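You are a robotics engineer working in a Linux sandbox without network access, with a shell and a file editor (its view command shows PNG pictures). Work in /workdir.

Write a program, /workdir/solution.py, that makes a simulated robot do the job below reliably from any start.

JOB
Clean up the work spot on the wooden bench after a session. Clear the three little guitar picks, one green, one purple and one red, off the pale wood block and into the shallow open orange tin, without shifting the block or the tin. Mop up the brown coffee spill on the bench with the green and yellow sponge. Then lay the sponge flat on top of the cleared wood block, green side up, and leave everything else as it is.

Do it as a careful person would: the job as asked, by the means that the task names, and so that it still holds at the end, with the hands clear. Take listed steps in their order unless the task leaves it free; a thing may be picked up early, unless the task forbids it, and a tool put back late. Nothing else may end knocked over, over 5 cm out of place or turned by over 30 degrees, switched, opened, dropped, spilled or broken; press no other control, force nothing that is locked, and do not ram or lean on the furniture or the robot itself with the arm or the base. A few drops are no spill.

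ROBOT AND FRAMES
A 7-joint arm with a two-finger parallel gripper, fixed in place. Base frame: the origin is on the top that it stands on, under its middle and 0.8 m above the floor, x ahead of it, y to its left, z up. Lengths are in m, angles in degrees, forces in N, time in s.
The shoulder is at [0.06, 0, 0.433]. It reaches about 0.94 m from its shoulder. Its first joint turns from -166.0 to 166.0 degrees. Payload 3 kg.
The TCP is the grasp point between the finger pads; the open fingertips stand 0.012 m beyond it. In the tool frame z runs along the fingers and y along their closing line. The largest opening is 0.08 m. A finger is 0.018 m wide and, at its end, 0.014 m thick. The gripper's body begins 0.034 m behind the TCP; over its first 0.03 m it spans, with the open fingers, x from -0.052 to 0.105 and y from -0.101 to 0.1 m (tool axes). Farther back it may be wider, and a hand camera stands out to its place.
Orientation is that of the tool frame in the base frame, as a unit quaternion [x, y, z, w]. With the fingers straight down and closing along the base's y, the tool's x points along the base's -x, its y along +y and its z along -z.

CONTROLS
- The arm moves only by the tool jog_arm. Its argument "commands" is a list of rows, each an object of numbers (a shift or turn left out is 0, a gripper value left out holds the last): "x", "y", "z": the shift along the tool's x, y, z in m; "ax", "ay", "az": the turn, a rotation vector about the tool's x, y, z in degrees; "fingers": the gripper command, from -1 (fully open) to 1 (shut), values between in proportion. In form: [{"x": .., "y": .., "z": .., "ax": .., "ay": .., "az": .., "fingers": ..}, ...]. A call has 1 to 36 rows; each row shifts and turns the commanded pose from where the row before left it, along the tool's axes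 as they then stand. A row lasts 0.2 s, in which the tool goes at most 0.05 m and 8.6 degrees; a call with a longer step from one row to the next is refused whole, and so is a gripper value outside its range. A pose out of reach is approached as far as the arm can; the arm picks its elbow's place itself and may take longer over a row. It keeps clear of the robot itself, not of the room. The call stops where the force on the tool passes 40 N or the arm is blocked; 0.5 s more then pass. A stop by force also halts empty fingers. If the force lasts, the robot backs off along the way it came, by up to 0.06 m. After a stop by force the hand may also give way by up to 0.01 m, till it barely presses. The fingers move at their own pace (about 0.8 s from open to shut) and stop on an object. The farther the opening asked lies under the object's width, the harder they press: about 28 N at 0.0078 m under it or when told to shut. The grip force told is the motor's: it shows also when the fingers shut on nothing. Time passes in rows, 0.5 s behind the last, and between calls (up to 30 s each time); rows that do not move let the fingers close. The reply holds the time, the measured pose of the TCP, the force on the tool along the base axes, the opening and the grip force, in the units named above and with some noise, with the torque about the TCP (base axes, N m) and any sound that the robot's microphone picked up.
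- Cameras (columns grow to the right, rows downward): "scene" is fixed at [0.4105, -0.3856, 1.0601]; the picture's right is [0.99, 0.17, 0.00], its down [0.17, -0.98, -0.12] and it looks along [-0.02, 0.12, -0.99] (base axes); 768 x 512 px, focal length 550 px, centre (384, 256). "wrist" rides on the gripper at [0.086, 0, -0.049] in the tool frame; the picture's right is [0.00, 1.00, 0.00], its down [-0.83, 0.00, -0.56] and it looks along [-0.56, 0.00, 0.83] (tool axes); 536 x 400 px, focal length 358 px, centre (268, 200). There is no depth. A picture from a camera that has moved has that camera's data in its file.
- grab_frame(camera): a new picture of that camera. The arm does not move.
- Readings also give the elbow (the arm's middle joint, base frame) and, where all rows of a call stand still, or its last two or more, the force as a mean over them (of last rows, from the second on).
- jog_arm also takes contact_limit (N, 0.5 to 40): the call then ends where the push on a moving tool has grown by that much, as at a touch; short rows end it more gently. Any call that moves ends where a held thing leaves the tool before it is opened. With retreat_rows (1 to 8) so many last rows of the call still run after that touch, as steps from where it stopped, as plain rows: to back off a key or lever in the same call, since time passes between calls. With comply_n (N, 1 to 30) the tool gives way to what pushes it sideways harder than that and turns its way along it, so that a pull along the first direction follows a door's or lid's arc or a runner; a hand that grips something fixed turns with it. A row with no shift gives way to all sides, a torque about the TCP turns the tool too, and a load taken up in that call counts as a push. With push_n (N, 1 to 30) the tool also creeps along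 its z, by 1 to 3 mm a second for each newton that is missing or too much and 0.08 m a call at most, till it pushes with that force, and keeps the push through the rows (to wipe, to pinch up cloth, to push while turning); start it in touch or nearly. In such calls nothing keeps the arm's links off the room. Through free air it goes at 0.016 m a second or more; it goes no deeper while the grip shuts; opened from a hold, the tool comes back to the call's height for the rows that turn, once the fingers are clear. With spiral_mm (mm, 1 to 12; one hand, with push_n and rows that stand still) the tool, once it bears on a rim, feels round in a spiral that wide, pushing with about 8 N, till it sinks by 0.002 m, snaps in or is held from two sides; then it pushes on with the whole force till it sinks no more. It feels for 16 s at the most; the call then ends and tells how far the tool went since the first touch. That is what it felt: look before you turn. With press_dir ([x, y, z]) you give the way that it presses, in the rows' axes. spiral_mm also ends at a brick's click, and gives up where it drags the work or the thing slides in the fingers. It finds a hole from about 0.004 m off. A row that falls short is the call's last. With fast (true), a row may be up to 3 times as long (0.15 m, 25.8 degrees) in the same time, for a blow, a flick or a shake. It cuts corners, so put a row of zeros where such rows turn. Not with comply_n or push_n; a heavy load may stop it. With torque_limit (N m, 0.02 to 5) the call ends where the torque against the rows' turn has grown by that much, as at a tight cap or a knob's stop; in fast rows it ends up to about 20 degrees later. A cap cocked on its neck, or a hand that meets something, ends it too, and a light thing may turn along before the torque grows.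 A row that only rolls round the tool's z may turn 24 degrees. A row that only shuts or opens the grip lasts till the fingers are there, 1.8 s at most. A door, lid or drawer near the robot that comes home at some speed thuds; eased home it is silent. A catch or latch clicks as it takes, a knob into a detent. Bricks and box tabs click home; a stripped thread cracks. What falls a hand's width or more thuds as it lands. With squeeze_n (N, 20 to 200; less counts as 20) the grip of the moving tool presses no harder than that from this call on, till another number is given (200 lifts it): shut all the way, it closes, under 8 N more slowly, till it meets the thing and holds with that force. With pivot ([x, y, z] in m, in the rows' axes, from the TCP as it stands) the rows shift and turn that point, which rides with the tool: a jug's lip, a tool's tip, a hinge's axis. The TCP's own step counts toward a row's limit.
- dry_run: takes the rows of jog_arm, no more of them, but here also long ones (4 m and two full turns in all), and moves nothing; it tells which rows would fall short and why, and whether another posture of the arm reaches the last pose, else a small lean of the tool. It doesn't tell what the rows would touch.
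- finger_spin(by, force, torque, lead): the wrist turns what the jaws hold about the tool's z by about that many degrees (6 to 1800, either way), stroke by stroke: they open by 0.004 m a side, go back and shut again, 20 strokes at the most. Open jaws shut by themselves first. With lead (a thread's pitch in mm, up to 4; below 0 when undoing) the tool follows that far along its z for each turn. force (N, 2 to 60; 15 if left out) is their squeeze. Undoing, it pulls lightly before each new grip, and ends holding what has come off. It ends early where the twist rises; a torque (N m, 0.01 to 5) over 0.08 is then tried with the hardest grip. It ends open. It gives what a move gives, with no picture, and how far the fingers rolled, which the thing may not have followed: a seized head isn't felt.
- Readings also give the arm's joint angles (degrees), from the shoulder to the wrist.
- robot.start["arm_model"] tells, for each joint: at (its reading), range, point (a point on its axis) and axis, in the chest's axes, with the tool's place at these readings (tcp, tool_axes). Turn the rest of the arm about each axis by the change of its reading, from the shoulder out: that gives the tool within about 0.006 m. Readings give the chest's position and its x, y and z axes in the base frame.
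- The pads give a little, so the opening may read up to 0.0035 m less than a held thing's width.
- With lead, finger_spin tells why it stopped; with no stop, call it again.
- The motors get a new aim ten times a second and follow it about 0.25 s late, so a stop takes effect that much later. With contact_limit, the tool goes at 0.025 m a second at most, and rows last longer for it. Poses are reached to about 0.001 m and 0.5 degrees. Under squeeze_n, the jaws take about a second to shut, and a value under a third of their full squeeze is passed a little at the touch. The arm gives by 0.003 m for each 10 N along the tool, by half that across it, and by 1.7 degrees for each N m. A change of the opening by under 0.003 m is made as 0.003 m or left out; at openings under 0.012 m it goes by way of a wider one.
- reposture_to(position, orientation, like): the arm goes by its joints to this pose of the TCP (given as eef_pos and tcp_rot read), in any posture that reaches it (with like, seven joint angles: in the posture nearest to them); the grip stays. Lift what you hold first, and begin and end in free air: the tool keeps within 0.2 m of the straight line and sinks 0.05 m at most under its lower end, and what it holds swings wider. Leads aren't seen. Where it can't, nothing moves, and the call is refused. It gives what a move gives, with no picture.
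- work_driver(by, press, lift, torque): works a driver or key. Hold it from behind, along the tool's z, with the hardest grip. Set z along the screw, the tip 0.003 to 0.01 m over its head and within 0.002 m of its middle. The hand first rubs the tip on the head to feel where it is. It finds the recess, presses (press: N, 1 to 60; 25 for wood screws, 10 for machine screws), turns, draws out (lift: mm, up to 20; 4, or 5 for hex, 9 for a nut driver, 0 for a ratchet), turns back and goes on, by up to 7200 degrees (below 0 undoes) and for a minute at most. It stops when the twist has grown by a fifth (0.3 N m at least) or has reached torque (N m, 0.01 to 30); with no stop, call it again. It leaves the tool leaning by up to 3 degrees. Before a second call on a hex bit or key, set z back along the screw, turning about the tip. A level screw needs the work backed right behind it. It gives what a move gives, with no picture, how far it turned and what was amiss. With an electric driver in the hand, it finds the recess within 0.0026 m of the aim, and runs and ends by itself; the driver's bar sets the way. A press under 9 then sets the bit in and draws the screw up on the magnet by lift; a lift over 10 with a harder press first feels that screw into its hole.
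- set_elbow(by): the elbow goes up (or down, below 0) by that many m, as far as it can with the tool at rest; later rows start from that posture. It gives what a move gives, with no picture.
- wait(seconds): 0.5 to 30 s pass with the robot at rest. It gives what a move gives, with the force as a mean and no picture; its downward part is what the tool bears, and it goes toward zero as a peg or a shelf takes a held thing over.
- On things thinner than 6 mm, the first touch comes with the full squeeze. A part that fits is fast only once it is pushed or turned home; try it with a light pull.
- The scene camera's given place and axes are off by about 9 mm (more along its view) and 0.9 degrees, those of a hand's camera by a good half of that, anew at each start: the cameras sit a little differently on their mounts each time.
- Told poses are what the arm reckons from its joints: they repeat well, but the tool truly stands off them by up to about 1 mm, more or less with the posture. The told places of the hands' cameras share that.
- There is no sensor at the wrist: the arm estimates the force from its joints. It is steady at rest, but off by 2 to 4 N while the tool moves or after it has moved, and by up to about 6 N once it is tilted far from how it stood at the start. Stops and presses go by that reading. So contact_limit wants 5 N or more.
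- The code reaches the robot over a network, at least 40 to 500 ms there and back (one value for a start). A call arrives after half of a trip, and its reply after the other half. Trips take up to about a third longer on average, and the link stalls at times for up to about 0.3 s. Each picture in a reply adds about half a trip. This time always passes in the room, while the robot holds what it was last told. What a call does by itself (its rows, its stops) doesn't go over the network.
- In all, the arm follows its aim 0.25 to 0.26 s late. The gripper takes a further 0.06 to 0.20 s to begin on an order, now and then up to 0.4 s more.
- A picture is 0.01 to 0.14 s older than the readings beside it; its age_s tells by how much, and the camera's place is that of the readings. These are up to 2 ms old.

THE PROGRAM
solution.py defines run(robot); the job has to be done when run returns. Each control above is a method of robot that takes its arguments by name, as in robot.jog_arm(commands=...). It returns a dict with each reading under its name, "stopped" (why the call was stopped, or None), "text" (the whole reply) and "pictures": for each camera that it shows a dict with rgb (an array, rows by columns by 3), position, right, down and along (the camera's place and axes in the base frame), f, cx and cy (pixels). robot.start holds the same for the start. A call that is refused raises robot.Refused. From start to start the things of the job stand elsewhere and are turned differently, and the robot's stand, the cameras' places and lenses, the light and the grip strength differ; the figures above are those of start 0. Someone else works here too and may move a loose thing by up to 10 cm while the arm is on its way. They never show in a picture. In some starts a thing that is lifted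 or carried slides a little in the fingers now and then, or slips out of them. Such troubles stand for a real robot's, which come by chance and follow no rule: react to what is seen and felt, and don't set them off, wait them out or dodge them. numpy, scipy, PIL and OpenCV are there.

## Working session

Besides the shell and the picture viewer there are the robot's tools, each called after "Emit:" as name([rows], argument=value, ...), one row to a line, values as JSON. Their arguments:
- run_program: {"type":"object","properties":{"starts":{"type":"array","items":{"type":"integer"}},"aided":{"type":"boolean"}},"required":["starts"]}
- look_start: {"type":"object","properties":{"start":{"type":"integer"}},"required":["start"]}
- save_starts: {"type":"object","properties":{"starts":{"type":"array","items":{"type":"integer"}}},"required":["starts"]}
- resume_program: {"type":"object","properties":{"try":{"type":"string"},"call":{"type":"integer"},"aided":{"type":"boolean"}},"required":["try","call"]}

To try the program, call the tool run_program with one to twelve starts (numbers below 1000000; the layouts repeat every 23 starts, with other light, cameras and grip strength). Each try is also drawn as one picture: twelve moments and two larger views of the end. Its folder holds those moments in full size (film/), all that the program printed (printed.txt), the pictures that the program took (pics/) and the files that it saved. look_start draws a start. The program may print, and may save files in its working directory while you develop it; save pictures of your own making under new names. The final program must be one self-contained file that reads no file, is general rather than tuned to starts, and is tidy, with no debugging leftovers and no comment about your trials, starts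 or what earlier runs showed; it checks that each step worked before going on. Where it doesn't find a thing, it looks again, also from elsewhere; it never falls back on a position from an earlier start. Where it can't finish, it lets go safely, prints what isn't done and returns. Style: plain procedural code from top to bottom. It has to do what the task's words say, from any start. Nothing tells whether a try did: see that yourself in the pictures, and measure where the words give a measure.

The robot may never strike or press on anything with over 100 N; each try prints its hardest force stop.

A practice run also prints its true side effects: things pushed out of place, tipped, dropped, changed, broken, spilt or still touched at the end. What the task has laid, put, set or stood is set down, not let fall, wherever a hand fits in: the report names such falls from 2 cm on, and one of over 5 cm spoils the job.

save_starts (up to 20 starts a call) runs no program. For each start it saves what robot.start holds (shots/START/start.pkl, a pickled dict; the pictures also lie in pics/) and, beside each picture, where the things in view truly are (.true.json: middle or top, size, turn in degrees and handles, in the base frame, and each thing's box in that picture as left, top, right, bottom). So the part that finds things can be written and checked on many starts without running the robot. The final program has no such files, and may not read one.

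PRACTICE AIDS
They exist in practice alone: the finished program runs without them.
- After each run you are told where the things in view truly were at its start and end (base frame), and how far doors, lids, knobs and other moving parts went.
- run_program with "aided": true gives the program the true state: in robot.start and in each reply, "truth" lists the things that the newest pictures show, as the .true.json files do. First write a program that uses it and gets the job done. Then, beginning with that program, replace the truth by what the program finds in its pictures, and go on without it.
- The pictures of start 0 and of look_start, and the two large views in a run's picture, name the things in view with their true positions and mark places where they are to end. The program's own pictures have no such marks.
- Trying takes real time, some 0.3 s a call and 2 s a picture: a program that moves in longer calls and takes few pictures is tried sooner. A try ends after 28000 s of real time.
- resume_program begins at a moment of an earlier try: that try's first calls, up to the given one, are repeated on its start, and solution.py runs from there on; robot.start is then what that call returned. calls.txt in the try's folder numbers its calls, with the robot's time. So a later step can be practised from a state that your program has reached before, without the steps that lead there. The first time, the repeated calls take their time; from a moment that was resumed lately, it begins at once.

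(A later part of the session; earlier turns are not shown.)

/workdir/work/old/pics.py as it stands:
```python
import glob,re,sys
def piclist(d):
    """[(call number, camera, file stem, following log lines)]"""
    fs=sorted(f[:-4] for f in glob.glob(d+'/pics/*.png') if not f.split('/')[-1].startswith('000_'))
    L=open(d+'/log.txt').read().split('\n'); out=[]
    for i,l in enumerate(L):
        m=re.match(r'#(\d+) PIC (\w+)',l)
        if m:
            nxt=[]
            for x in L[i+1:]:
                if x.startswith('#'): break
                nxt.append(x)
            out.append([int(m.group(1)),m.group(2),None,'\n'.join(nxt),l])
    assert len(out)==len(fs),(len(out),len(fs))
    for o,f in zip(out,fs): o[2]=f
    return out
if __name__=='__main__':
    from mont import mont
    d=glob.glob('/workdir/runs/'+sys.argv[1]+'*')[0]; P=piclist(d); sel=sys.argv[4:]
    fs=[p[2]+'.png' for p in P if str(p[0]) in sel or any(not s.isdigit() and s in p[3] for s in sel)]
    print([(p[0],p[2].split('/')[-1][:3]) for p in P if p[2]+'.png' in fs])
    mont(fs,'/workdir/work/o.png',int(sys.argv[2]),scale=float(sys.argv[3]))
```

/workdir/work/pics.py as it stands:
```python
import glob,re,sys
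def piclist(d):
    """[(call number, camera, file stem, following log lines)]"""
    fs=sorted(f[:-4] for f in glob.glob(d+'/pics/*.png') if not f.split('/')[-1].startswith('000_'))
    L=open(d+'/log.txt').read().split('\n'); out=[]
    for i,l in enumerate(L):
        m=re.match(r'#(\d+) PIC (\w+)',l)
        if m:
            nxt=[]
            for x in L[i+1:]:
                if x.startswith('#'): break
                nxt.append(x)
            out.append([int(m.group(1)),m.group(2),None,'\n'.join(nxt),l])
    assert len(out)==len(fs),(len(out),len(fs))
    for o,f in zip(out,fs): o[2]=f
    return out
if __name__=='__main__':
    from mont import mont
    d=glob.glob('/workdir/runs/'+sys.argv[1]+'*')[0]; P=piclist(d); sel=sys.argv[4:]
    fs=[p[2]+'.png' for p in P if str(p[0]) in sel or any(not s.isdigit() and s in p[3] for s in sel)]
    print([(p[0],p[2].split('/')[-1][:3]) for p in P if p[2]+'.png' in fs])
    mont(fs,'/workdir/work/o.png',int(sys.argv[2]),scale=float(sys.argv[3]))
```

```bash
cd /workdir/work; sed -n 331,640p p4_job.py; cat dev_tail.py
```

```text
        if not picks and (len(job["delivered"]) >= len(PICK_COLOURS) or tin_shows_all_picks(job)):
            return True
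        picks = picks or search_picks(job)
        if not picks:
            return False
        pick = hover_over_pick(job, picks)
        if pick is not None:
            take_pick(job, pick)
            put_pick(job)
        if job["opening"] < OPEN:
            set_opening(job, OPEN)
    raise Unfinished("a pick won't stay in the fingers")


# ---------------------------------------------------------------- the sponge

def sponge_points(sponge, pose):
    """The sponge in the axes of a tool that holds it at this pose."""
    points = box_points(*((-side / 2, side / 2) for side in SPONGE[:2]), (0, SPONGE[2]), spacing=0.015)
    points = np.column_stack([from_frame(sponge, points[:, :2]), sponge["z"] + points[:, 2]])
    return (points - pose[:3]) @ tool_axes(pose)


def held_sponge_points(pitch):
    """The same for a sponge that is held at its middle, with this pitch."""
    sponge = {"xy": np.zeros(2), "yaw": 0.0, "z": 0.0}
    return sponge_points(sponge, make_poses(sponge["xy"], SPONGE_HOLD, 0.0, pitch))


def plan_grasp(job, sponge, pitch_costs):
    """The best pose to hold a sponge across its width, with one of these pitches, and its cost."""
    turns, pitches = grid((0, 180), list(pitch_costs)).T
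    poses = make_poses(sponge["xy"], sponge["z"] + SPONGE_HOLD, sponge["yaw"] + turns, pitches)
    costs = rate_poses(job, poses, finger_points(OPEN), ("sponge",)) + turning_cost(job, poses)
    costs += [pitch_costs[pitch] for pitch in pitches]
    return poses[np.argmin(costs)], costs.min()


def plan_shift(job, pitch_costs):
    """Two poses between which the sponge, held by an end, is carried to where it can be grasped."""
    sponge = job["sponge"]
    offset, skew, turn, pitch, roll = grid(np.linspace(-0.036, 0.036, 13), (0, -10, 10, -20, 20), (0, 180),
                                           (0, -15, 15, 25, 35), (0, -8, 8, -14, 14)).T
    starts = make_poses(sponge["xy"] + offset[:, None] * towards(sponge["yaw"]),
                        sponge["z"] + SPONGE_HOLD + np.abs(roll) * 0.0003,
                        sponge["yaw"] + turn + skew, pitch, roll)
    costs = np.abs(offset) / 0.02 + np.abs(skew) / 8 + np.abs(pitch) / 25 + np.abs(roll) / 8
    costs += turning_cost(job, starts) + rate_poses(job, starts, finger_points(OPEN), ("sponge",))
    # Both pads have to bear on the sponge, and the gripper's body has to stay off it.
    costs[np.abs(offset) + SPONGE[1] / 2 * np.tan(np.radians(np.abs(skew))) > 0.041] = np.inf
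    starts = starts[np.argsort(costs)[:np.isfinite(costs).sum()]]
    starts = np.array([start for start in starts if sponge_points(sponge, start)[:, 2].min() > -0.033])
    # The way towards any of these places stays on the bench.
    aims = [job[name]["xy"] for name in ("block", "tin", "spill")]
    aims += [(one + other) / 2 for one, other in itertools.combinations(aims, 2)]
    for start in starts[:6]:
        parts = np.vstack([sponge_points(sponge, start), finger_points(OPEN)])
        ends, costs = [], []
        for aim, length in itertools.product(aims, (0.03, 0.05, 0.07, 0.09, 0.12)):
            shift = towards(heading(aim - sponge["xy"])) * length
            way = np.linspace(start, shifted(start, shift), 7)[1:]
            grasps = [plan_grasp(job, dict(sponge, xy=sponge["xy"] + shift * part), pitch_costs)[1]
                      for part in (1 - 0.015 / length, 1)]
            ends.append(way[-1])
            costs.append(min(max(grasps), 12) + length / 0.05
                         + rate_poses(job, way, parts, ("sponge",)).max())
        if np.isfinite(min(costs)):
            return start, ends[int(np.argmin(costs))]
    raise Unfinished("the hand can't get at the sponge")


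def grasp_sponge(job, pose):
    """Close the fingers on the sponge, if a look from above shows it still in its place."""
    sponge = job["sponge"]
    travel(job, raised(pose, 0.07))
    seen = see_sponge(look(job))
    if (seen is None or distance(seen["xy"], sponge["xy"]) > 0.007
            or abs(wrap(seen["yaw"] - sponge["yaw"], 180)) > 7):
        job["sponge"] = seen or sponge
        return
    move(job, [raised(pose, 0.035)], step=0.02)
    touch_down(job, raised(pose, 0.034), pose[2], 0.005)
    if is_at(job, pose, 0.004):
        set_opening(job, SPONGE_SQUEEZED)
    if is_gripping(job):
        job["held"], job["sponge"] = {"points": sponge_points(sponge, pose), "from": pose}, None
    else:
        set_opening(job, OPEN)
        rise(job, 0.04)


def shift_sponge(job, pitch_costs):
    start, end = plan_shift(job, pitch_costs)
    sponge = job["sponge"]
    grasp_sponge(job, start)
    if job["held"] is not None:
        move(job, [raised(start, 0.008), raised(end, 0.008), end], step=0.008)
        set_opening(job, OPEN)
        job["sponge"] = dict(sponge, xy=sponge["xy"] + end[:2] - start[:2])
        rise(job, 0.05)


def take_sponge(job, pitch_costs):
    """Grasp the sponge and lift it, first shifting it if the hand can't get at its middle."""
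    for _ in range(8):
        pose, cost = plan_grasp(job, find(job, "sponge", see_sponge), pitch_costs)
        if np.isinf(cost):
            shift_sponge(job, pitch_costs)
            continue
        grasp_sponge(job, pose)
        if job["held"] is not None:
            rise(job, 0.035)
            if not lost_sponge(job):
                return
    raise Unfinished("the sponge can't be grasped")


def lost_sponge(job):
    """Whether the hand is empty; a sponge that has slipped out is to be looked for where it did."""
    if job["held"] is None and job["sponge"] is None and job["opening"] < OPEN:
        job["sponge"] = {"xy": job["left_at"], "yaw": job["pose"][3], "z": 0.0}
        rise(job, 0.05)
        set_opening(job, OPEN)
    return job["held"] is None


def set_sponge_down(job, pose):
    """Lower the sponge to the pose and let go if it comes to rest there; tells whether it did."""
    travel(job, raised(pose, 0.03))
    if lost_sponge(job):
        return False
    level = pose[2] - SPONGE_HOLD
    touched = touch_down(job, raised(pose, 0.029), level + FINGERTIP - 0.003, 0.004)
    rests = touched and is_at(job, pose, 0.018)
    if rests:
        set_opening(job, OPEN)
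        job["sponge"] = {"xy": pose[:2], "yaw": pose[3], "z": level}
    rise(job, 0.04)
    return rests


def put_sponge_aside(job):
    """Set the sponge down where it was used for wiping, if it is still in hand."""
    if not lost_sponge(job):
        rest = job["rest"]
        set_sponge_down(job, make_poses(rest, SPONGE_HOLD, rest[3], job["held"]["from"][4]))


def on_block(job):
    return dict(job["block"], z=BLOCK[2])


# ---------------------------------------------------------------- the spill

def plan_wipe(job, stain, pitch):
    """A loop of poses that rubs the sponge over all of the stain's points, and its cost."""
    parts = np.vstack([held_sponge_points(pitch), finger_points(SPONGE_SQUEEZED)])
    middle = (stain.min(0) + stain.max(0)) / 2
    shifts = grid(*[np.linspace(-0.024, 0.024, 5)] * 2)
    shifts = shifts[np.argsort(np.linalg.norm(shifts, axis=1), kind="stable")]
    spokes, parts_of_way = towards(np.arange(0, 360, 30)), np.linspace(0, 1, 6)
    level, best, best_cost = SPONGE_HOLD - 0.004, None, np.inf
    for yaw in np.arange(0, 360, 15):
        poses = make_poses(middle + shifts, level, yaw, pitch)
        free = np.isfinite(rate_poses(job, poses, parts, ("sponge",)))
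        if not free.any():
            continue
        home, frame = middle + shifts[np.argmax(free)], {"xy": middle, "yaw": yaw}
        local = in_frame(frame, stain)
        rim = local[(local @ spokes.T).argmax(0)]
        ends = from_frame(frame, rim - np.clip(rim, (-0.028, -0.016), (0.028, 0.016)) + 0.008 * spokes)
        rays = home + (ends - home)[:, None] * parts_of_way[:, None]
        poses = make_poses(rays.reshape(-1, 2), level, yaw, pitch)
        costs = rate_poses(job, poses, parts, ("sponge",), 0.0).reshape(rays.shape[:2])
        last = np.cumprod(np.isfinite(costs), 1).sum(1) - 1
        loop = rays[np.arange(len(rays)), last]
        rubs = sum(outside({"xy": place, "yaw": yaw}, SPONGE, stain) < -0.006 for place in loop)
        path = make_poses(np.vstack([home, loop]), level, yaw, pitch)
        cost = 150 * np.mean(1 - np.minimum(rubs, 3) / 3) + costs[np.arange(len(rays)), last].mean() / 2
        cost += turning_cost(job, path[0]) / 2
        if cost < best_cost:
            best, best_cost = path, cost
    return best, best_cost


def wipe(job, path):
    """Press the sponge on the bench and rub it round the loop; tells whether it stayed in hand."""
    home, loop = path[0], list(path[1:])
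    down = (np.array([0, 0, -1]) @ tool_axes(home)).tolist()
    travel(job, raised(home, 0.035))
    if job["held"] is not None:
        touch_down(job, raised(home, 0.034), FINGERTIP + 0.004, 0.004)
    for _ in range(3):
        if job["held"] is not None:
            poses = [raised(pose, job["pose"][2] - pose[2]) for pose in loop * 2 + [home]]
            follow(job, poses, step=0.014, push_n=5, press_dir=down)
    rise(job, 0.035)
    return job["held"] is not None


def stain_is_left(job):
    """Look at the spill's place, twice as the sponge hides much of each view."""
    spill = job["spill"]
    views = [look_at(job, spill["xy"], 0.0, 0.17, slant=slant) for slant in (9.0, 20.0)]
    return sum(see_stain(view, spill) for view in views) > 0.00005


def pitches_for_block(job):
    """The pitches with which a sponge can be laid on the block, and their costs."""
    return {pitch: abs(pitch) / 12 for pitch in SPONGE_PITCHES
            if np.isfinite(plan_grasp(job, on_block(job), {pitch: 0})[1])}


def mop_spill(job):
    """Wipe till the spill's place looks clean; tells whether it does."""
    outline = find(job, "spill", see_spill)["outline"]
    points = box_points(*zip(outline.min(0), outline.max(0)), spacing=0.004)
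    points = points[outside_outline(outline, points) < 0.002]
    for _ in range(4):
        if lost_sponge(job):
            costs = {pitch: cost + plan_wipe(job, points, pitch)[1]
                     for pitch, cost in pitches_for_block(job).items()}
            least = min(costs.values(), default=np.inf)
            if np.isinf(least):
                raise Unfinished("the sponge can't be brought to the spill")
            take_sponge(job, {pitch: cost for pitch, cost in costs.items() if cost < least + 3})
        path, _ = plan_wipe(job, points, job["held"]["from"][4])
        if path is None:
            raise Unfinished("the sponge can't be brought to the spill")
        job["rest"] = path[0]
        if wipe(job, path) and not stain_is_left(job):
            return True
        # The sponge works its way up in the fingers, so each wipe gets a new grasp.
        put_sponge_aside(job)
    return False


# ---------------------------------------------------------------- the sponge on the block

def lies_on_block(job, sponge):
    along, across = np.abs(in_frame(job["block"], sponge["xy"]))
    askew = abs(wrap(sponge["yaw"] - job["block"]["yaw"], 180))
    return sponge["z"] > BLOCK[2] / 2 and along < 0.025 and across < 0.008 and askew < 12


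def lay_sponge(job):
    for _ in range(7):
        if lost_sponge(job):
            sponge = find(job, "sponge", see_sponge)
            if lies_on_block(job, sponge):
                return True
            found = sponge["z"] < BLOCK[2] / 2 and find_block(job)
            take_sponge(job, pitches_for_block(job))
            found = found or find_block(job)
        else:
            found = find_block(job)
        if lost_sponge(job):
            continue
        pose, cost = plan_grasp(job, on_block(job), {job["held"]["from"][4]: 0})
        if not (found and np.isfinite(cost) and set_sponge_down(job, pose)):
            put_sponge_aside(job)
    raise Unfinished("the sponge doesn't stay on the block")


# ---------------------------------------------------------------- the job

def let_go(job):
    """Put back whatever is held, and raise the hand."""
    if job["held"] is not None:
        pose = job["held"]["from"]
        travel(job, raised(pose, 0.03))
        if touch_down(job, raised(pose, 0.029), pose[2] - 0.004, 0.004) or is_at(job, pose, 0.004):
            set_opening(job, min(OPEN, job["opening"] + 0.04))
    for height in (0.06, 0.2):
        if job["pose"][2] < height:
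            rise(job, height - job["pose"][2])


def run(robot):
    job = {"robot": robot, "opening": OPEN, "held": None, "left_at": None,
           "calibrated": False, "mount": np.zeros(6), "scene_shift": np.zeros(3),
           "heights": np.full(MAP_COUNT[0] * MAP_COUNT[1], MAP_LEVELS[-1]), "along_bench": None,
           "block": None, "tin": None, "sponge": None, "spill": None,
           "delivered": [], "failed": []}
    take_reading(job, robot.start)
    steps = {"putting all picks into the tin": clear_picks, "mopping up the spill": mop_spill,
             "laying the sponge on the block": lay_sponge}
    undone = list(steps)
    try:
        survey(job)
        for name, step in steps.items():
            if step(job):
                undone.remove(name)
    except (Unfinished, robot.Refused) as trouble:
        print(f"Stopped, as {trouble}.")
    try:
        let_go(job)
    except (Unfinished, robot.Refused) as trouble:
        print(f"The hand couldn't be drawn back, as {trouble}.")
    print("Not done, or not seen to be: " + "; ".join(undone) + "." if undone else "All done.")


# ---- dev only
import time as _t, json as _j, pickle as _pk, traceback as _tb
_L=open('log.txt','w'); _T0=_t.process_time()
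def _s(v,d=0):
        if 'robot' in v: return 'job'
        if 'light' in v: return 'view'
        return '{'+','.join('%s:%s'%(k,_s(x,d+1)) for k,x in v.items() if k not in('view','outline','border','tint','pixel','points','picks','whole','area'))+'}'
    if isinstance(v,np.ndarray): return str(np.round(v,4).tolist()).replace(' ','') if v.size<8 else 'arr%s'%(v.shape,)
    if isinstance(v,(list,tuple)): return '['+','.join(_s(x,d+1) for x in v[:5])+']'
    if isinstance(v,(float,np.floating)): return '%.4g'%v
    if callable(v): return v.__name__
    return str(v)
def _log(*a): _L.write(' '.join(map(str,a))+'\n'); _L.flush()
def _wrap(n):
    f=globals()[n]
    def g(*a,**k):
        t=_t.process_time()
        if n in _ENTER: _log('>>',n)
        r=f(*a,**k)
        _log('  =',n,_s([x for x in a if not(isinstance(x,dict) and('robot' in x or 'light' in x))]) if n in _ARGS else '','->',_s(r),'(%.1fs)'%(_t.process_time()-t)); return r
    g.__name__=n; globals()[n]=g
_ENTER='survey clear_picks take_pick put_pick mop_spill take_sponge shift_sponge grasp_sponge hover_over_pick tin_shows_all_picks wipe lay_sponge find_block search_picks let_go set_sponge_down'.split()
_ARGS='plan_grasp plan_wipe'.split()
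for _n in _ENTER+'plan_wipe plan_release plan_shift fit_mount fit_block see_tin see_sponge see_spill see_stain loose_picks picks_on_block_level pick_clusters'.split(): _wrap(_n)
_pp=plan_pinch
def plan_pinch(job,pick,picks):
    r=_pp(job,pick,picks); _log('  = pinch',pick['colour'],_s(r),'skew %.0f'%abs(wrap(r[0][3]+90-pick['yaw'],180))); return r
_pg=plan_grasp
def plan_grasp(job,s,pc):
    r=_pg(job,s,pc)
    if s is job['sponge']: _log('  = grasp',_s(pc),_s(r))
    return r
class _R:
    def __init__(s,r): s._r=r; s.start=r.start; s.Refused=r.Refused; s.n=0
    def __getattr__(s,n):
        f=getattr(s._r,n)
        def g(**k):
            try: r=f(**k)
            except s.Refused as e: _log('REFUSED',n,str(e)[:200]); raise
            s.n+=1
            if n=='grab_frame':
                _log('#%d'%s.n,'PIC',k['camera'],[(t['name'][:6],t['centre'],t.get('yaw')) for t in r.get('truth',[]) if t['name'] in('guitar pick','sponge','orange pick tin','wood block')]); return r
            ax=Rotation.from_quat(r['tcp_rot']).as_matrix()
            _log('#%d'%s.n,n[:4],k.get('camera') or len(k.get('commands',[])),''.join(' '+x[:4] for x in k if x not in('commands','camera','position','orientation','like')),'t%.1f'%r['time'],r['eef_pos'],'y%.0f p%.0f'%(heading(ax[:,1])+90,np.degrees(np.arcsin(ax[2,0]))),'F',r['force'],'op',r['opening'],'g',r['gripper_force'],'q',[round(x) for x in r['joint angles']],(r['stopped'] or '')[:70], 'SHORT' if 'short' in r['text'] else '', [l for l in r['text'].split('\n') if not l.startswith(('time','eef_pos','tcp_rot','force','ft_t','opening','gripper_f','joint','elbow','chest','stop'))] or '')
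            return r
        return g
_run=run; _JOB={}
_tr=take_reading
def take_reading(job,r):
    _JOB['job']=job; return _tr(job,r)
def run(robot):
    try: _run(_R(robot))
    except Exception: _log(_tb.format_exc()); print(_tb.format_exc()[-600:])
    j=_JOB['job']; print('t',j['reading']['time'],'cpu %.0f'%(_t.process_time()-_T0))
    _pk.dump({k:({a:b for a,b in v.items() if a!='view'} if isinstance(v,dict) else v) for k,v in j.items() if k not in('robot','reading')},open('job.pkl','wb'))
```

```bash
cd /workdir/work; cat summ.py spills.py ends.py; python3 summ.py 017; python3 spills.py 017
```

```text
import sys,re,glob,pickle,ast
import numpy as np
for d in sorted(sum((glob.glob('../runs/%s*'%a) for a in sys.argv[1:]),[])):
    try: L=open(d+'/log.txt').read().split('\n')
    except Exception: continue
    ev=[]; last={}; n=0; wz=[]; fmax=0
    for l in L:
        m=re.match(r'#(\d+)',l)
        if m: n=int(m.group(1))
        if l.startswith('>> '):
            k=l[3:]; c={'take_pick':'P','hover_over_pick':'h','shift_sponge':'SHIFT','grasp_sponge':'G','wipe':'W','find_block':'B','set_sponge_down':'D','search_picks':'SEARCH','tin_shows_all_picks':'COUNT'}.get(k)
            if c: ev.append(c)
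        if 'REFUSED' in l: ev.append('REF@%d'%n)
        if 'held thing left' in l: ev.append(('slip' if float(re.search(r' g ([\d.]+)',l).group(1))<2 else 'shift')+'@%d'%n)
        if 'SHORT' in l: ev.append('SHORT@%d'%n)
        if 'blocked' in l: ev.append('BLOCKED@%d'%n)
        if 'Traceback' in l: ev.append('CRASH')
        if '= fit_b' in l: ev.append('(%.1f)'%float(re.search(r'score:([-\d.]+)',l).group(1)))
        if '= see_stain' in l:
            a=float(l.split('->')[1].split()[0])
            if a: ev.append('st%.0f'%(a*1e6))
        if re.search(r'= see_(tin|sponge|spill)  -> None',l) and any(e=='h' for e in ev): ev.append('no'+l.split()[1][4:7]+'@%d'%n)
        if ' push' in l: wz.append(float(re.search(r'\[[^\]]*, ([-\d.]+)\]',l).group(1)))
        if ' PIC ' in l:
            for name,c,yaw in ast.literal_eval(l[l.index('['):]):
                if name in('wood b','orange'):
                    if name in last and np.hypot(*(np.array(c[:2])-last[name]))>.0045: ev.append('MOVED-%s%.0fmm@%d'%(name[:2],1000*np.hypot(*(np.array(c[:2])-last[name])),n))
                    last[name]=np.array(c[:2])
        m=re.search(r"\['(.*)'\]$",l)
        if m and not m.group(1).startswith('mean force') and 'PIC' not in l: ev.append('<%s>@%d'%(m.group(1)[:50],n))
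    print(d[8:],' '.join(ev),'wz%.3f'%min(wz) if wz else '')
import sys,pickle,json,glob
exec(open('final.py').read())
from PIL import Image
def loadview(stem,mount):
    j=json.load(open(stem+'.json')); j['rgb']=np.array(Image.open(stem+'.png').convert('RGB')); return remount(make_view(j),mount),j['rgb']
from pics import piclist
tiles=[]
for d in sorted(sum((glob.glob('../runs/%s*'%a) for a in sys.argv[1:]),[])):
    job=pickle.load(open(d+'/job.pkl','rb')); P=piclist(d); row=[]
    sel=[p for p in P if 'see_spill  -> {' in p[3] and p[1]=='wrist'][-1:]
    i=[k for k,p in enumerate(P) if 'see_stain' in p[3]]
    if not i: continue
    sel+=[P[i[-1]-1],P[i[-1]]]
    for p in sel:
        v,rgb=loadview(p[2],job['mount']); im=top_down(v,rgb,{'xy':job['spill']['xy'],'yaw':0},0,.07,.001)
        im=np.uint8(np.clip(im*130/np.median(im[im>0]),0,255))[...,::-1].copy(); row.append(im)
    cv2.putText(row[0],d[8:].replace('start',''),(2,12),0,.45,(0,255,255)); tiles.append(np.hstack(row+[row[0][:,:6]*0]))
while len(tiles)%3: tiles.append(tiles[0]*0)
cv2.imwrite('o.png',np.vstack([np.hstack(tiles[i:i+3]) for i in range(0,len(tiles),3)]))
import sys,pickle,json,glob
exec(open('final.py').read())
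from PIL import Image
tiles=[]
for d in sorted(sum((glob.glob('../runs/%s*'%a) for a in sys.argv[1:]),[])):
    job=pickle.load(open(d+'/job.pkl','rb')); j=json.load(open(d+'/pics/000_scene.json')); row=[]
    fs=sorted(glob.glob(d+'/film/*.png'))
    for f in (fs[0],fs[-2],fs[-1]):
        j['rgb']=np.array(Image.open(f).convert('RGB').resize((768,512))); v=make_view(j); v['eye']=v['eye']+job['scene_shift']
        im=top_down(v,j['rgb'],{'xy':job['spill']['xy'],'yaw':0},0,.07,.001)
        row.append(np.uint8(np.clip(im*130/max(np.median(im),1),0,255))[...,::-1].copy())
    cv2.putText(row[0],d[8:].replace('start',''),(2,12),0,.45,(0,255,255)); tiles.append(np.hstack(row+[row[0][:,:6]*0]))
while len(tiles)%3: tiles.append(tiles[0]*0)
cv2.imwrite('o.png',np.vstack([np.hstack(tiles[i:i+3]) for i in range(0,len(tiles),3)]))
017_start47 (10.2) h P h P h P G shift@164 W B (8.5) D wz0.021
017_start49 (10.2) h P h P h P G W B (9.8) D wz0.016
017_start50 (10.8) h P h P h P G W B (10.3) D wz0.019
017_start52 (10.1) h P h P h P h P G W B (10.2) D wz0.018
017_start55 (8.8) h P h P h P notin@132 G W B (10.2) D wz0.018
017_start57 (10.3) h P h P notin@79 notin@97 h P notin@121 G W B (10.1) D wz0.021
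```

View /workdir/work/o.png

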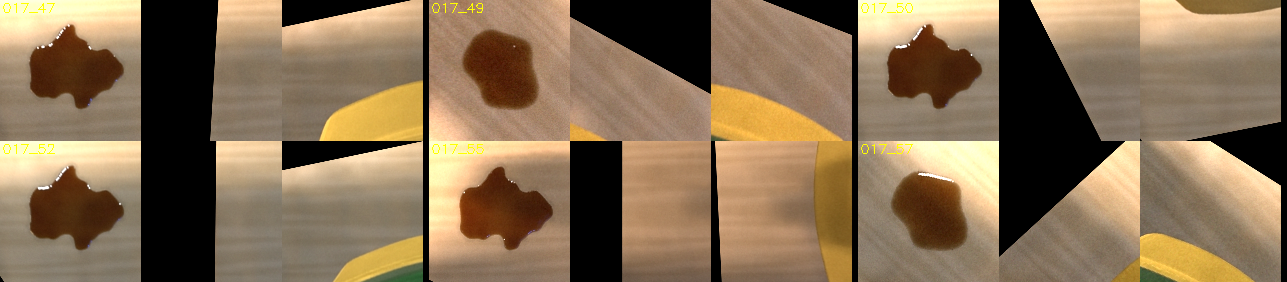

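```bash
cd /workdir/runs; ls 017_start47 017_start47/film; cat 017_start47/printed.txt; cat ../work/lg.sh; cat ../work/pics.py; grep -n "PIC" 017_start47/log.txt | tail -12 | cut -c1-330
```

```text
017_start47:
calls.txt
film
film.png
job.pkl
log.txt
pics
printed.txt
solution.py

017_start47/film:
00_0s.png
01_18s.png
02_45s.png
03_62s.png
04_79s.png
05_104s.png
06_124s.png
07_157s.png
08_185s.png
09_217s.png
10_277s.png
11_308s.png
All done.
t 307.7 cpu 28
#!/bin/bash
# lg.sh run from to : compact log between call numbers
f=$(ls -d /workdir/runs/$1* | head -1)/log.txt
awk -v a=$2 -v b=$3 '/^#/{n=substr($1,2)+0} n>=a&&n<=b' $f | sed -e 's/ PIC \(wrist\|scene\).*/ PIC \1/' -e "s/\['mean force.*\]//" -e 's/stopped in row \([0-9]*\): the force on the tool changed.*ask/TOUCH\1/' -e 's/; the commanded pose.\{0,20\}//' -e 's/, /,/g' -e 's/jog_ //' -e 's/misfit/mf/g' -e 's/cut:False,//g' -e 's/ *([0-9.]*s)//' | cut -c1-${4:-200}
import glob,re,sys
def piclist(d):
    """[(call number, camera, file stem, following log lines)]"""
    fs=sorted(f[:-4] for f in glob.glob(d+'/pics/*.png') if not f.split('/')[-1].startswith('000_'))
    L=open(d+'/log.txt').read().split('\n'); out=[]
    for i,l in enumerate(L):
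        m=re.match(r'#(\d+) PIC (\w+)',l)
        if m:
            nxt=[]
            for x in L[i+1:]:
                if x.startswith('#'): break
                nxt.append(x)
            out.append([int(m.group(1)),m.group(2),None,'\n'.join(nxt),l])
    assert len(out)==len(fs),(len(out),len(fs))
    for o,f in zip(out,fs): o[2]=f
    return out
if __name__=='__main__':
    from mont import mont
    d=glob.glob('/workdir/runs/'+sys.argv[1]+'*')[0]; P=piclist(d); sel=sys.argv[4:]
    fs=[p[2]+'.png' for p in P if str(p[0]) in sel or any(not s.isdigit() and s in p[3] for s in sel)]
    print([(p[0],p[2].split('/')[-1][:3]) for p in P if p[2]+'.png' in fs])
    mont(fs,'/workdir/work/o.png',int(sys.argv[2]),scale=float(sys.argv[3]))
193:#127 PIC wrist [('guitar', [0.321, 0.25, 0.138], -119.0), ('orange', [0.3, 0.278, 0.01], 113.0), ('guitar', [0.285, 0.271, 0.005], 90.0), ('guitar', [0.301, 0.286, 0.005], -135.0), ('sponge', [0.725, 0.025, 0.016], None), ('wood b', [0.444, 0.13, 0.023], 0.0)]
202:#134 PIC wrist [('guitar', [0.321, 0.29, 0.067], 135.0), ('orange', [0.3, 0.278, 0.01], 113.0), ('guitar', [0.285, 0.271, 0.005], 90.0), ('guitar', [0.301, 0.286, 0.005], -135.0), ('sponge', [0.725, 0.025, 0.016], None), ('wood b', [0.444, 0.13, 0.023], 0.0)]
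212:#143 PIC wrist [('guitar', [0.32, 0.291, 0.006], 135.0), ('orange', [0.3, 0.278, 0.01], 113.0), ('guitar', [0.285, 0.271, 0.006], 90.0), ('guitar', [0.301, 0.286, 0.005], -135.0), ('sponge', [0.725, 0.025, 0.016], None), ('wood b', [0.444, 0.13, 0.023], 0.0)]
219:#147 PIC wrist [('guitar', [0.32, 0.291, 0.006], 135.0), ('guitar', [0.285, 0.271, 0.006], 90.0), ('guitar', [0.301, 0.286, 0.005], -135.0), ('sponge', [0.725, 0.025, 0.016], None), ('wood b', [0.444, 0.13, 0.023], 0.0)]
227:#152 PIC wrist [('guitar', [0.32, 0.291, 0.006], 135.0), ('guitar', [0.285, 0.271, 0.006], 90.0), ('guitar', [0.301, 0.286, 0.005], -135.0), ('sponge', [0.725, 0.025, 0.016], None), ('wood b', [0.444, 0.13, 0.023], 0.0)]
237:#156 PIC wrist [('guitar', [0.32, 0.291, 0.006], 135.0), ('guitar', [0.285, 0.271, 0.006], 90.0), ('guitar', [0.301, 0.286, 0.005], -135.0), ('sponge', [0.725, 0.025, 0.016], None), ('wood b', [0.444, 0.13, 0.023], 0.0)]
245:#161 PIC wrist [('guitar', [0.32, 0.291, 0.006], 135.0), ('guitar', [0.285, 0.271, 0.006], 90.0), ('guitar', [0.301, 0.286, 0.005], -135.0), ('sponge', [0.725, 0.025, 0.016], None), ('wood b', [0.444, 0.13, 0.023], 0.0)]
275:#185 PIC wrist [('guitar', [0.32, 0.291, 0.006], 135.0), ('guitar', [0.285, 0.271, 0.006], 90.0), ('guitar', [0.301, 0.286, 0.005], -135.0), ('sponge', [0.366, -0.048, 0.159], None), ('wood b', [0.444, 0.13, 0.023], 0.0)]
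279:#189 PIC wrist [('guitar', [0.32, 0.291, 0.006], 135.0), ('orange', [0.3, 0.278, 0.01], 113.0), ('guitar', [0.285, 0.271, 0.006], 90.0), ('guitar', [0.301, 0.286, 0.005], -135.0), ('sponge', [0.367, -0.055, 0.159], None), ('wood b', [0.444, 0.13, 0.023], 0.0)]
288:#193 PIC wrist [('guitar', [0.32, 0.291, 0.006], 135.0), ('orange', [0.3, 0.278, 0.01], 113.0), ('guitar', [0.285, 0.271, 0.006], 90.0), ('guitar', [0.301, 0.286, 0.005], -135.0), ('sponge', [0.443, 0.151, 0.214], None), ('wood b', [0.444, 0.13, 0.023], 0.0)]
296:#201 PIC wrist [('guitar', [0.32, 0.291, 0.006], 135.0), ('guitar', [0.285, 0.271, 0.006], 90.0), ('guitar', [0.301, 0.286, 0.005], -135.0), ('sponge', [0.443, 0.109, 0.214], None), ('wood b', [0.444, 0.13, 0.023], 0.0)]
311:#212 PIC wrist [('guitar', [0.32, 0.291, 0.006], 135.0), ('orange', [0.3, 0.278, 0.01], 113.0), ('guitar', [0.285, 0.271, 0.006], 90.0), ('guitar', [0.301, 0.286, 0.005], -135.0), ('sponge', [0.443, 0.13, 0.061], None), ('wood b', [0.444, 0.13, 0.023], 0.0)]
```

```bash
cd /workdir/work; python3 - <<'E'
s=open('summ.py').read()
s=s.replace("ev=[]; last={};","ev=[]; picks=[]; tin=None; sp=None; first={}; last={};")
s=s.replace("            for name,c,yaw in ast.literal_eval(l[l.index('['):]):\n","""            T=ast.literal_eval(l[l.index('['):])
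            g=[c for name,c,yaw in T if name=='guitar']
            if len(g)==3: picks=g
            for name,c,yaw in T:
                if name=='orange': tin=(c,yaw)
                if name=='sponge': sp=c
                first.setdefault(name,c)
""")
s=s.replace("    print(d[8:],","""    if picks and tin:
        a=np.radians(tin[1] or 0); R=np.array([[np.cos(a),-np.sin(a)],[np.sin(a),np.cos(a)]])
        ev.append('| in tin:%d'%sum(np.hypot(*(np.array(p[:2])-tin[0][:2]))<.045 and p[2]<.012 for p in picks))
        ev.append('bl%.0f tin%.0f'%tuple(1000*np.hypot(*(np.array(first[k][:2])-last[k])) for k in('wood b','orange')))
        ev.append('sp%.0f z%.3f'%(1000*np.hypot(*(np.array(sp[:2])-last['wood b'])),sp[2]))
    print(d[8:],""")
open('summ.py','w').write(s)
E
python3 summ.py 017
```

```text
017_start47 (10.2) h P h P h P G shift@164 W B (8.5) D | in tin:3 bl0 tin0 sp1 z0.061 wz0.021
017_start49 (10.2) h P h P h P G W B (9.8) D | in tin:3 bl1 tin0 sp2 z0.061 wz0.016
017_start50 (10.8) h P h P h P G W B (10.3) D | in tin:3 bl3 tin0 sp3 z0.061 wz0.019
017_start52 (10.1) h P h P h P h P G W B (10.2) D | in tin:3 bl0 tin0 sp3 z0.061 wz0.018
017_start55 (8.8) h P h P h P notin@132 G W B (10.2) D | in tin:3 bl1 tin0 sp2 z0.061 wz0.018
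017_start57 (10.3) h P h P notin@79 notin@97 h P notin@121 G W B (10.1) D | in tin:3 bl3 tin0 sp1 z0.061 wz0.021
```

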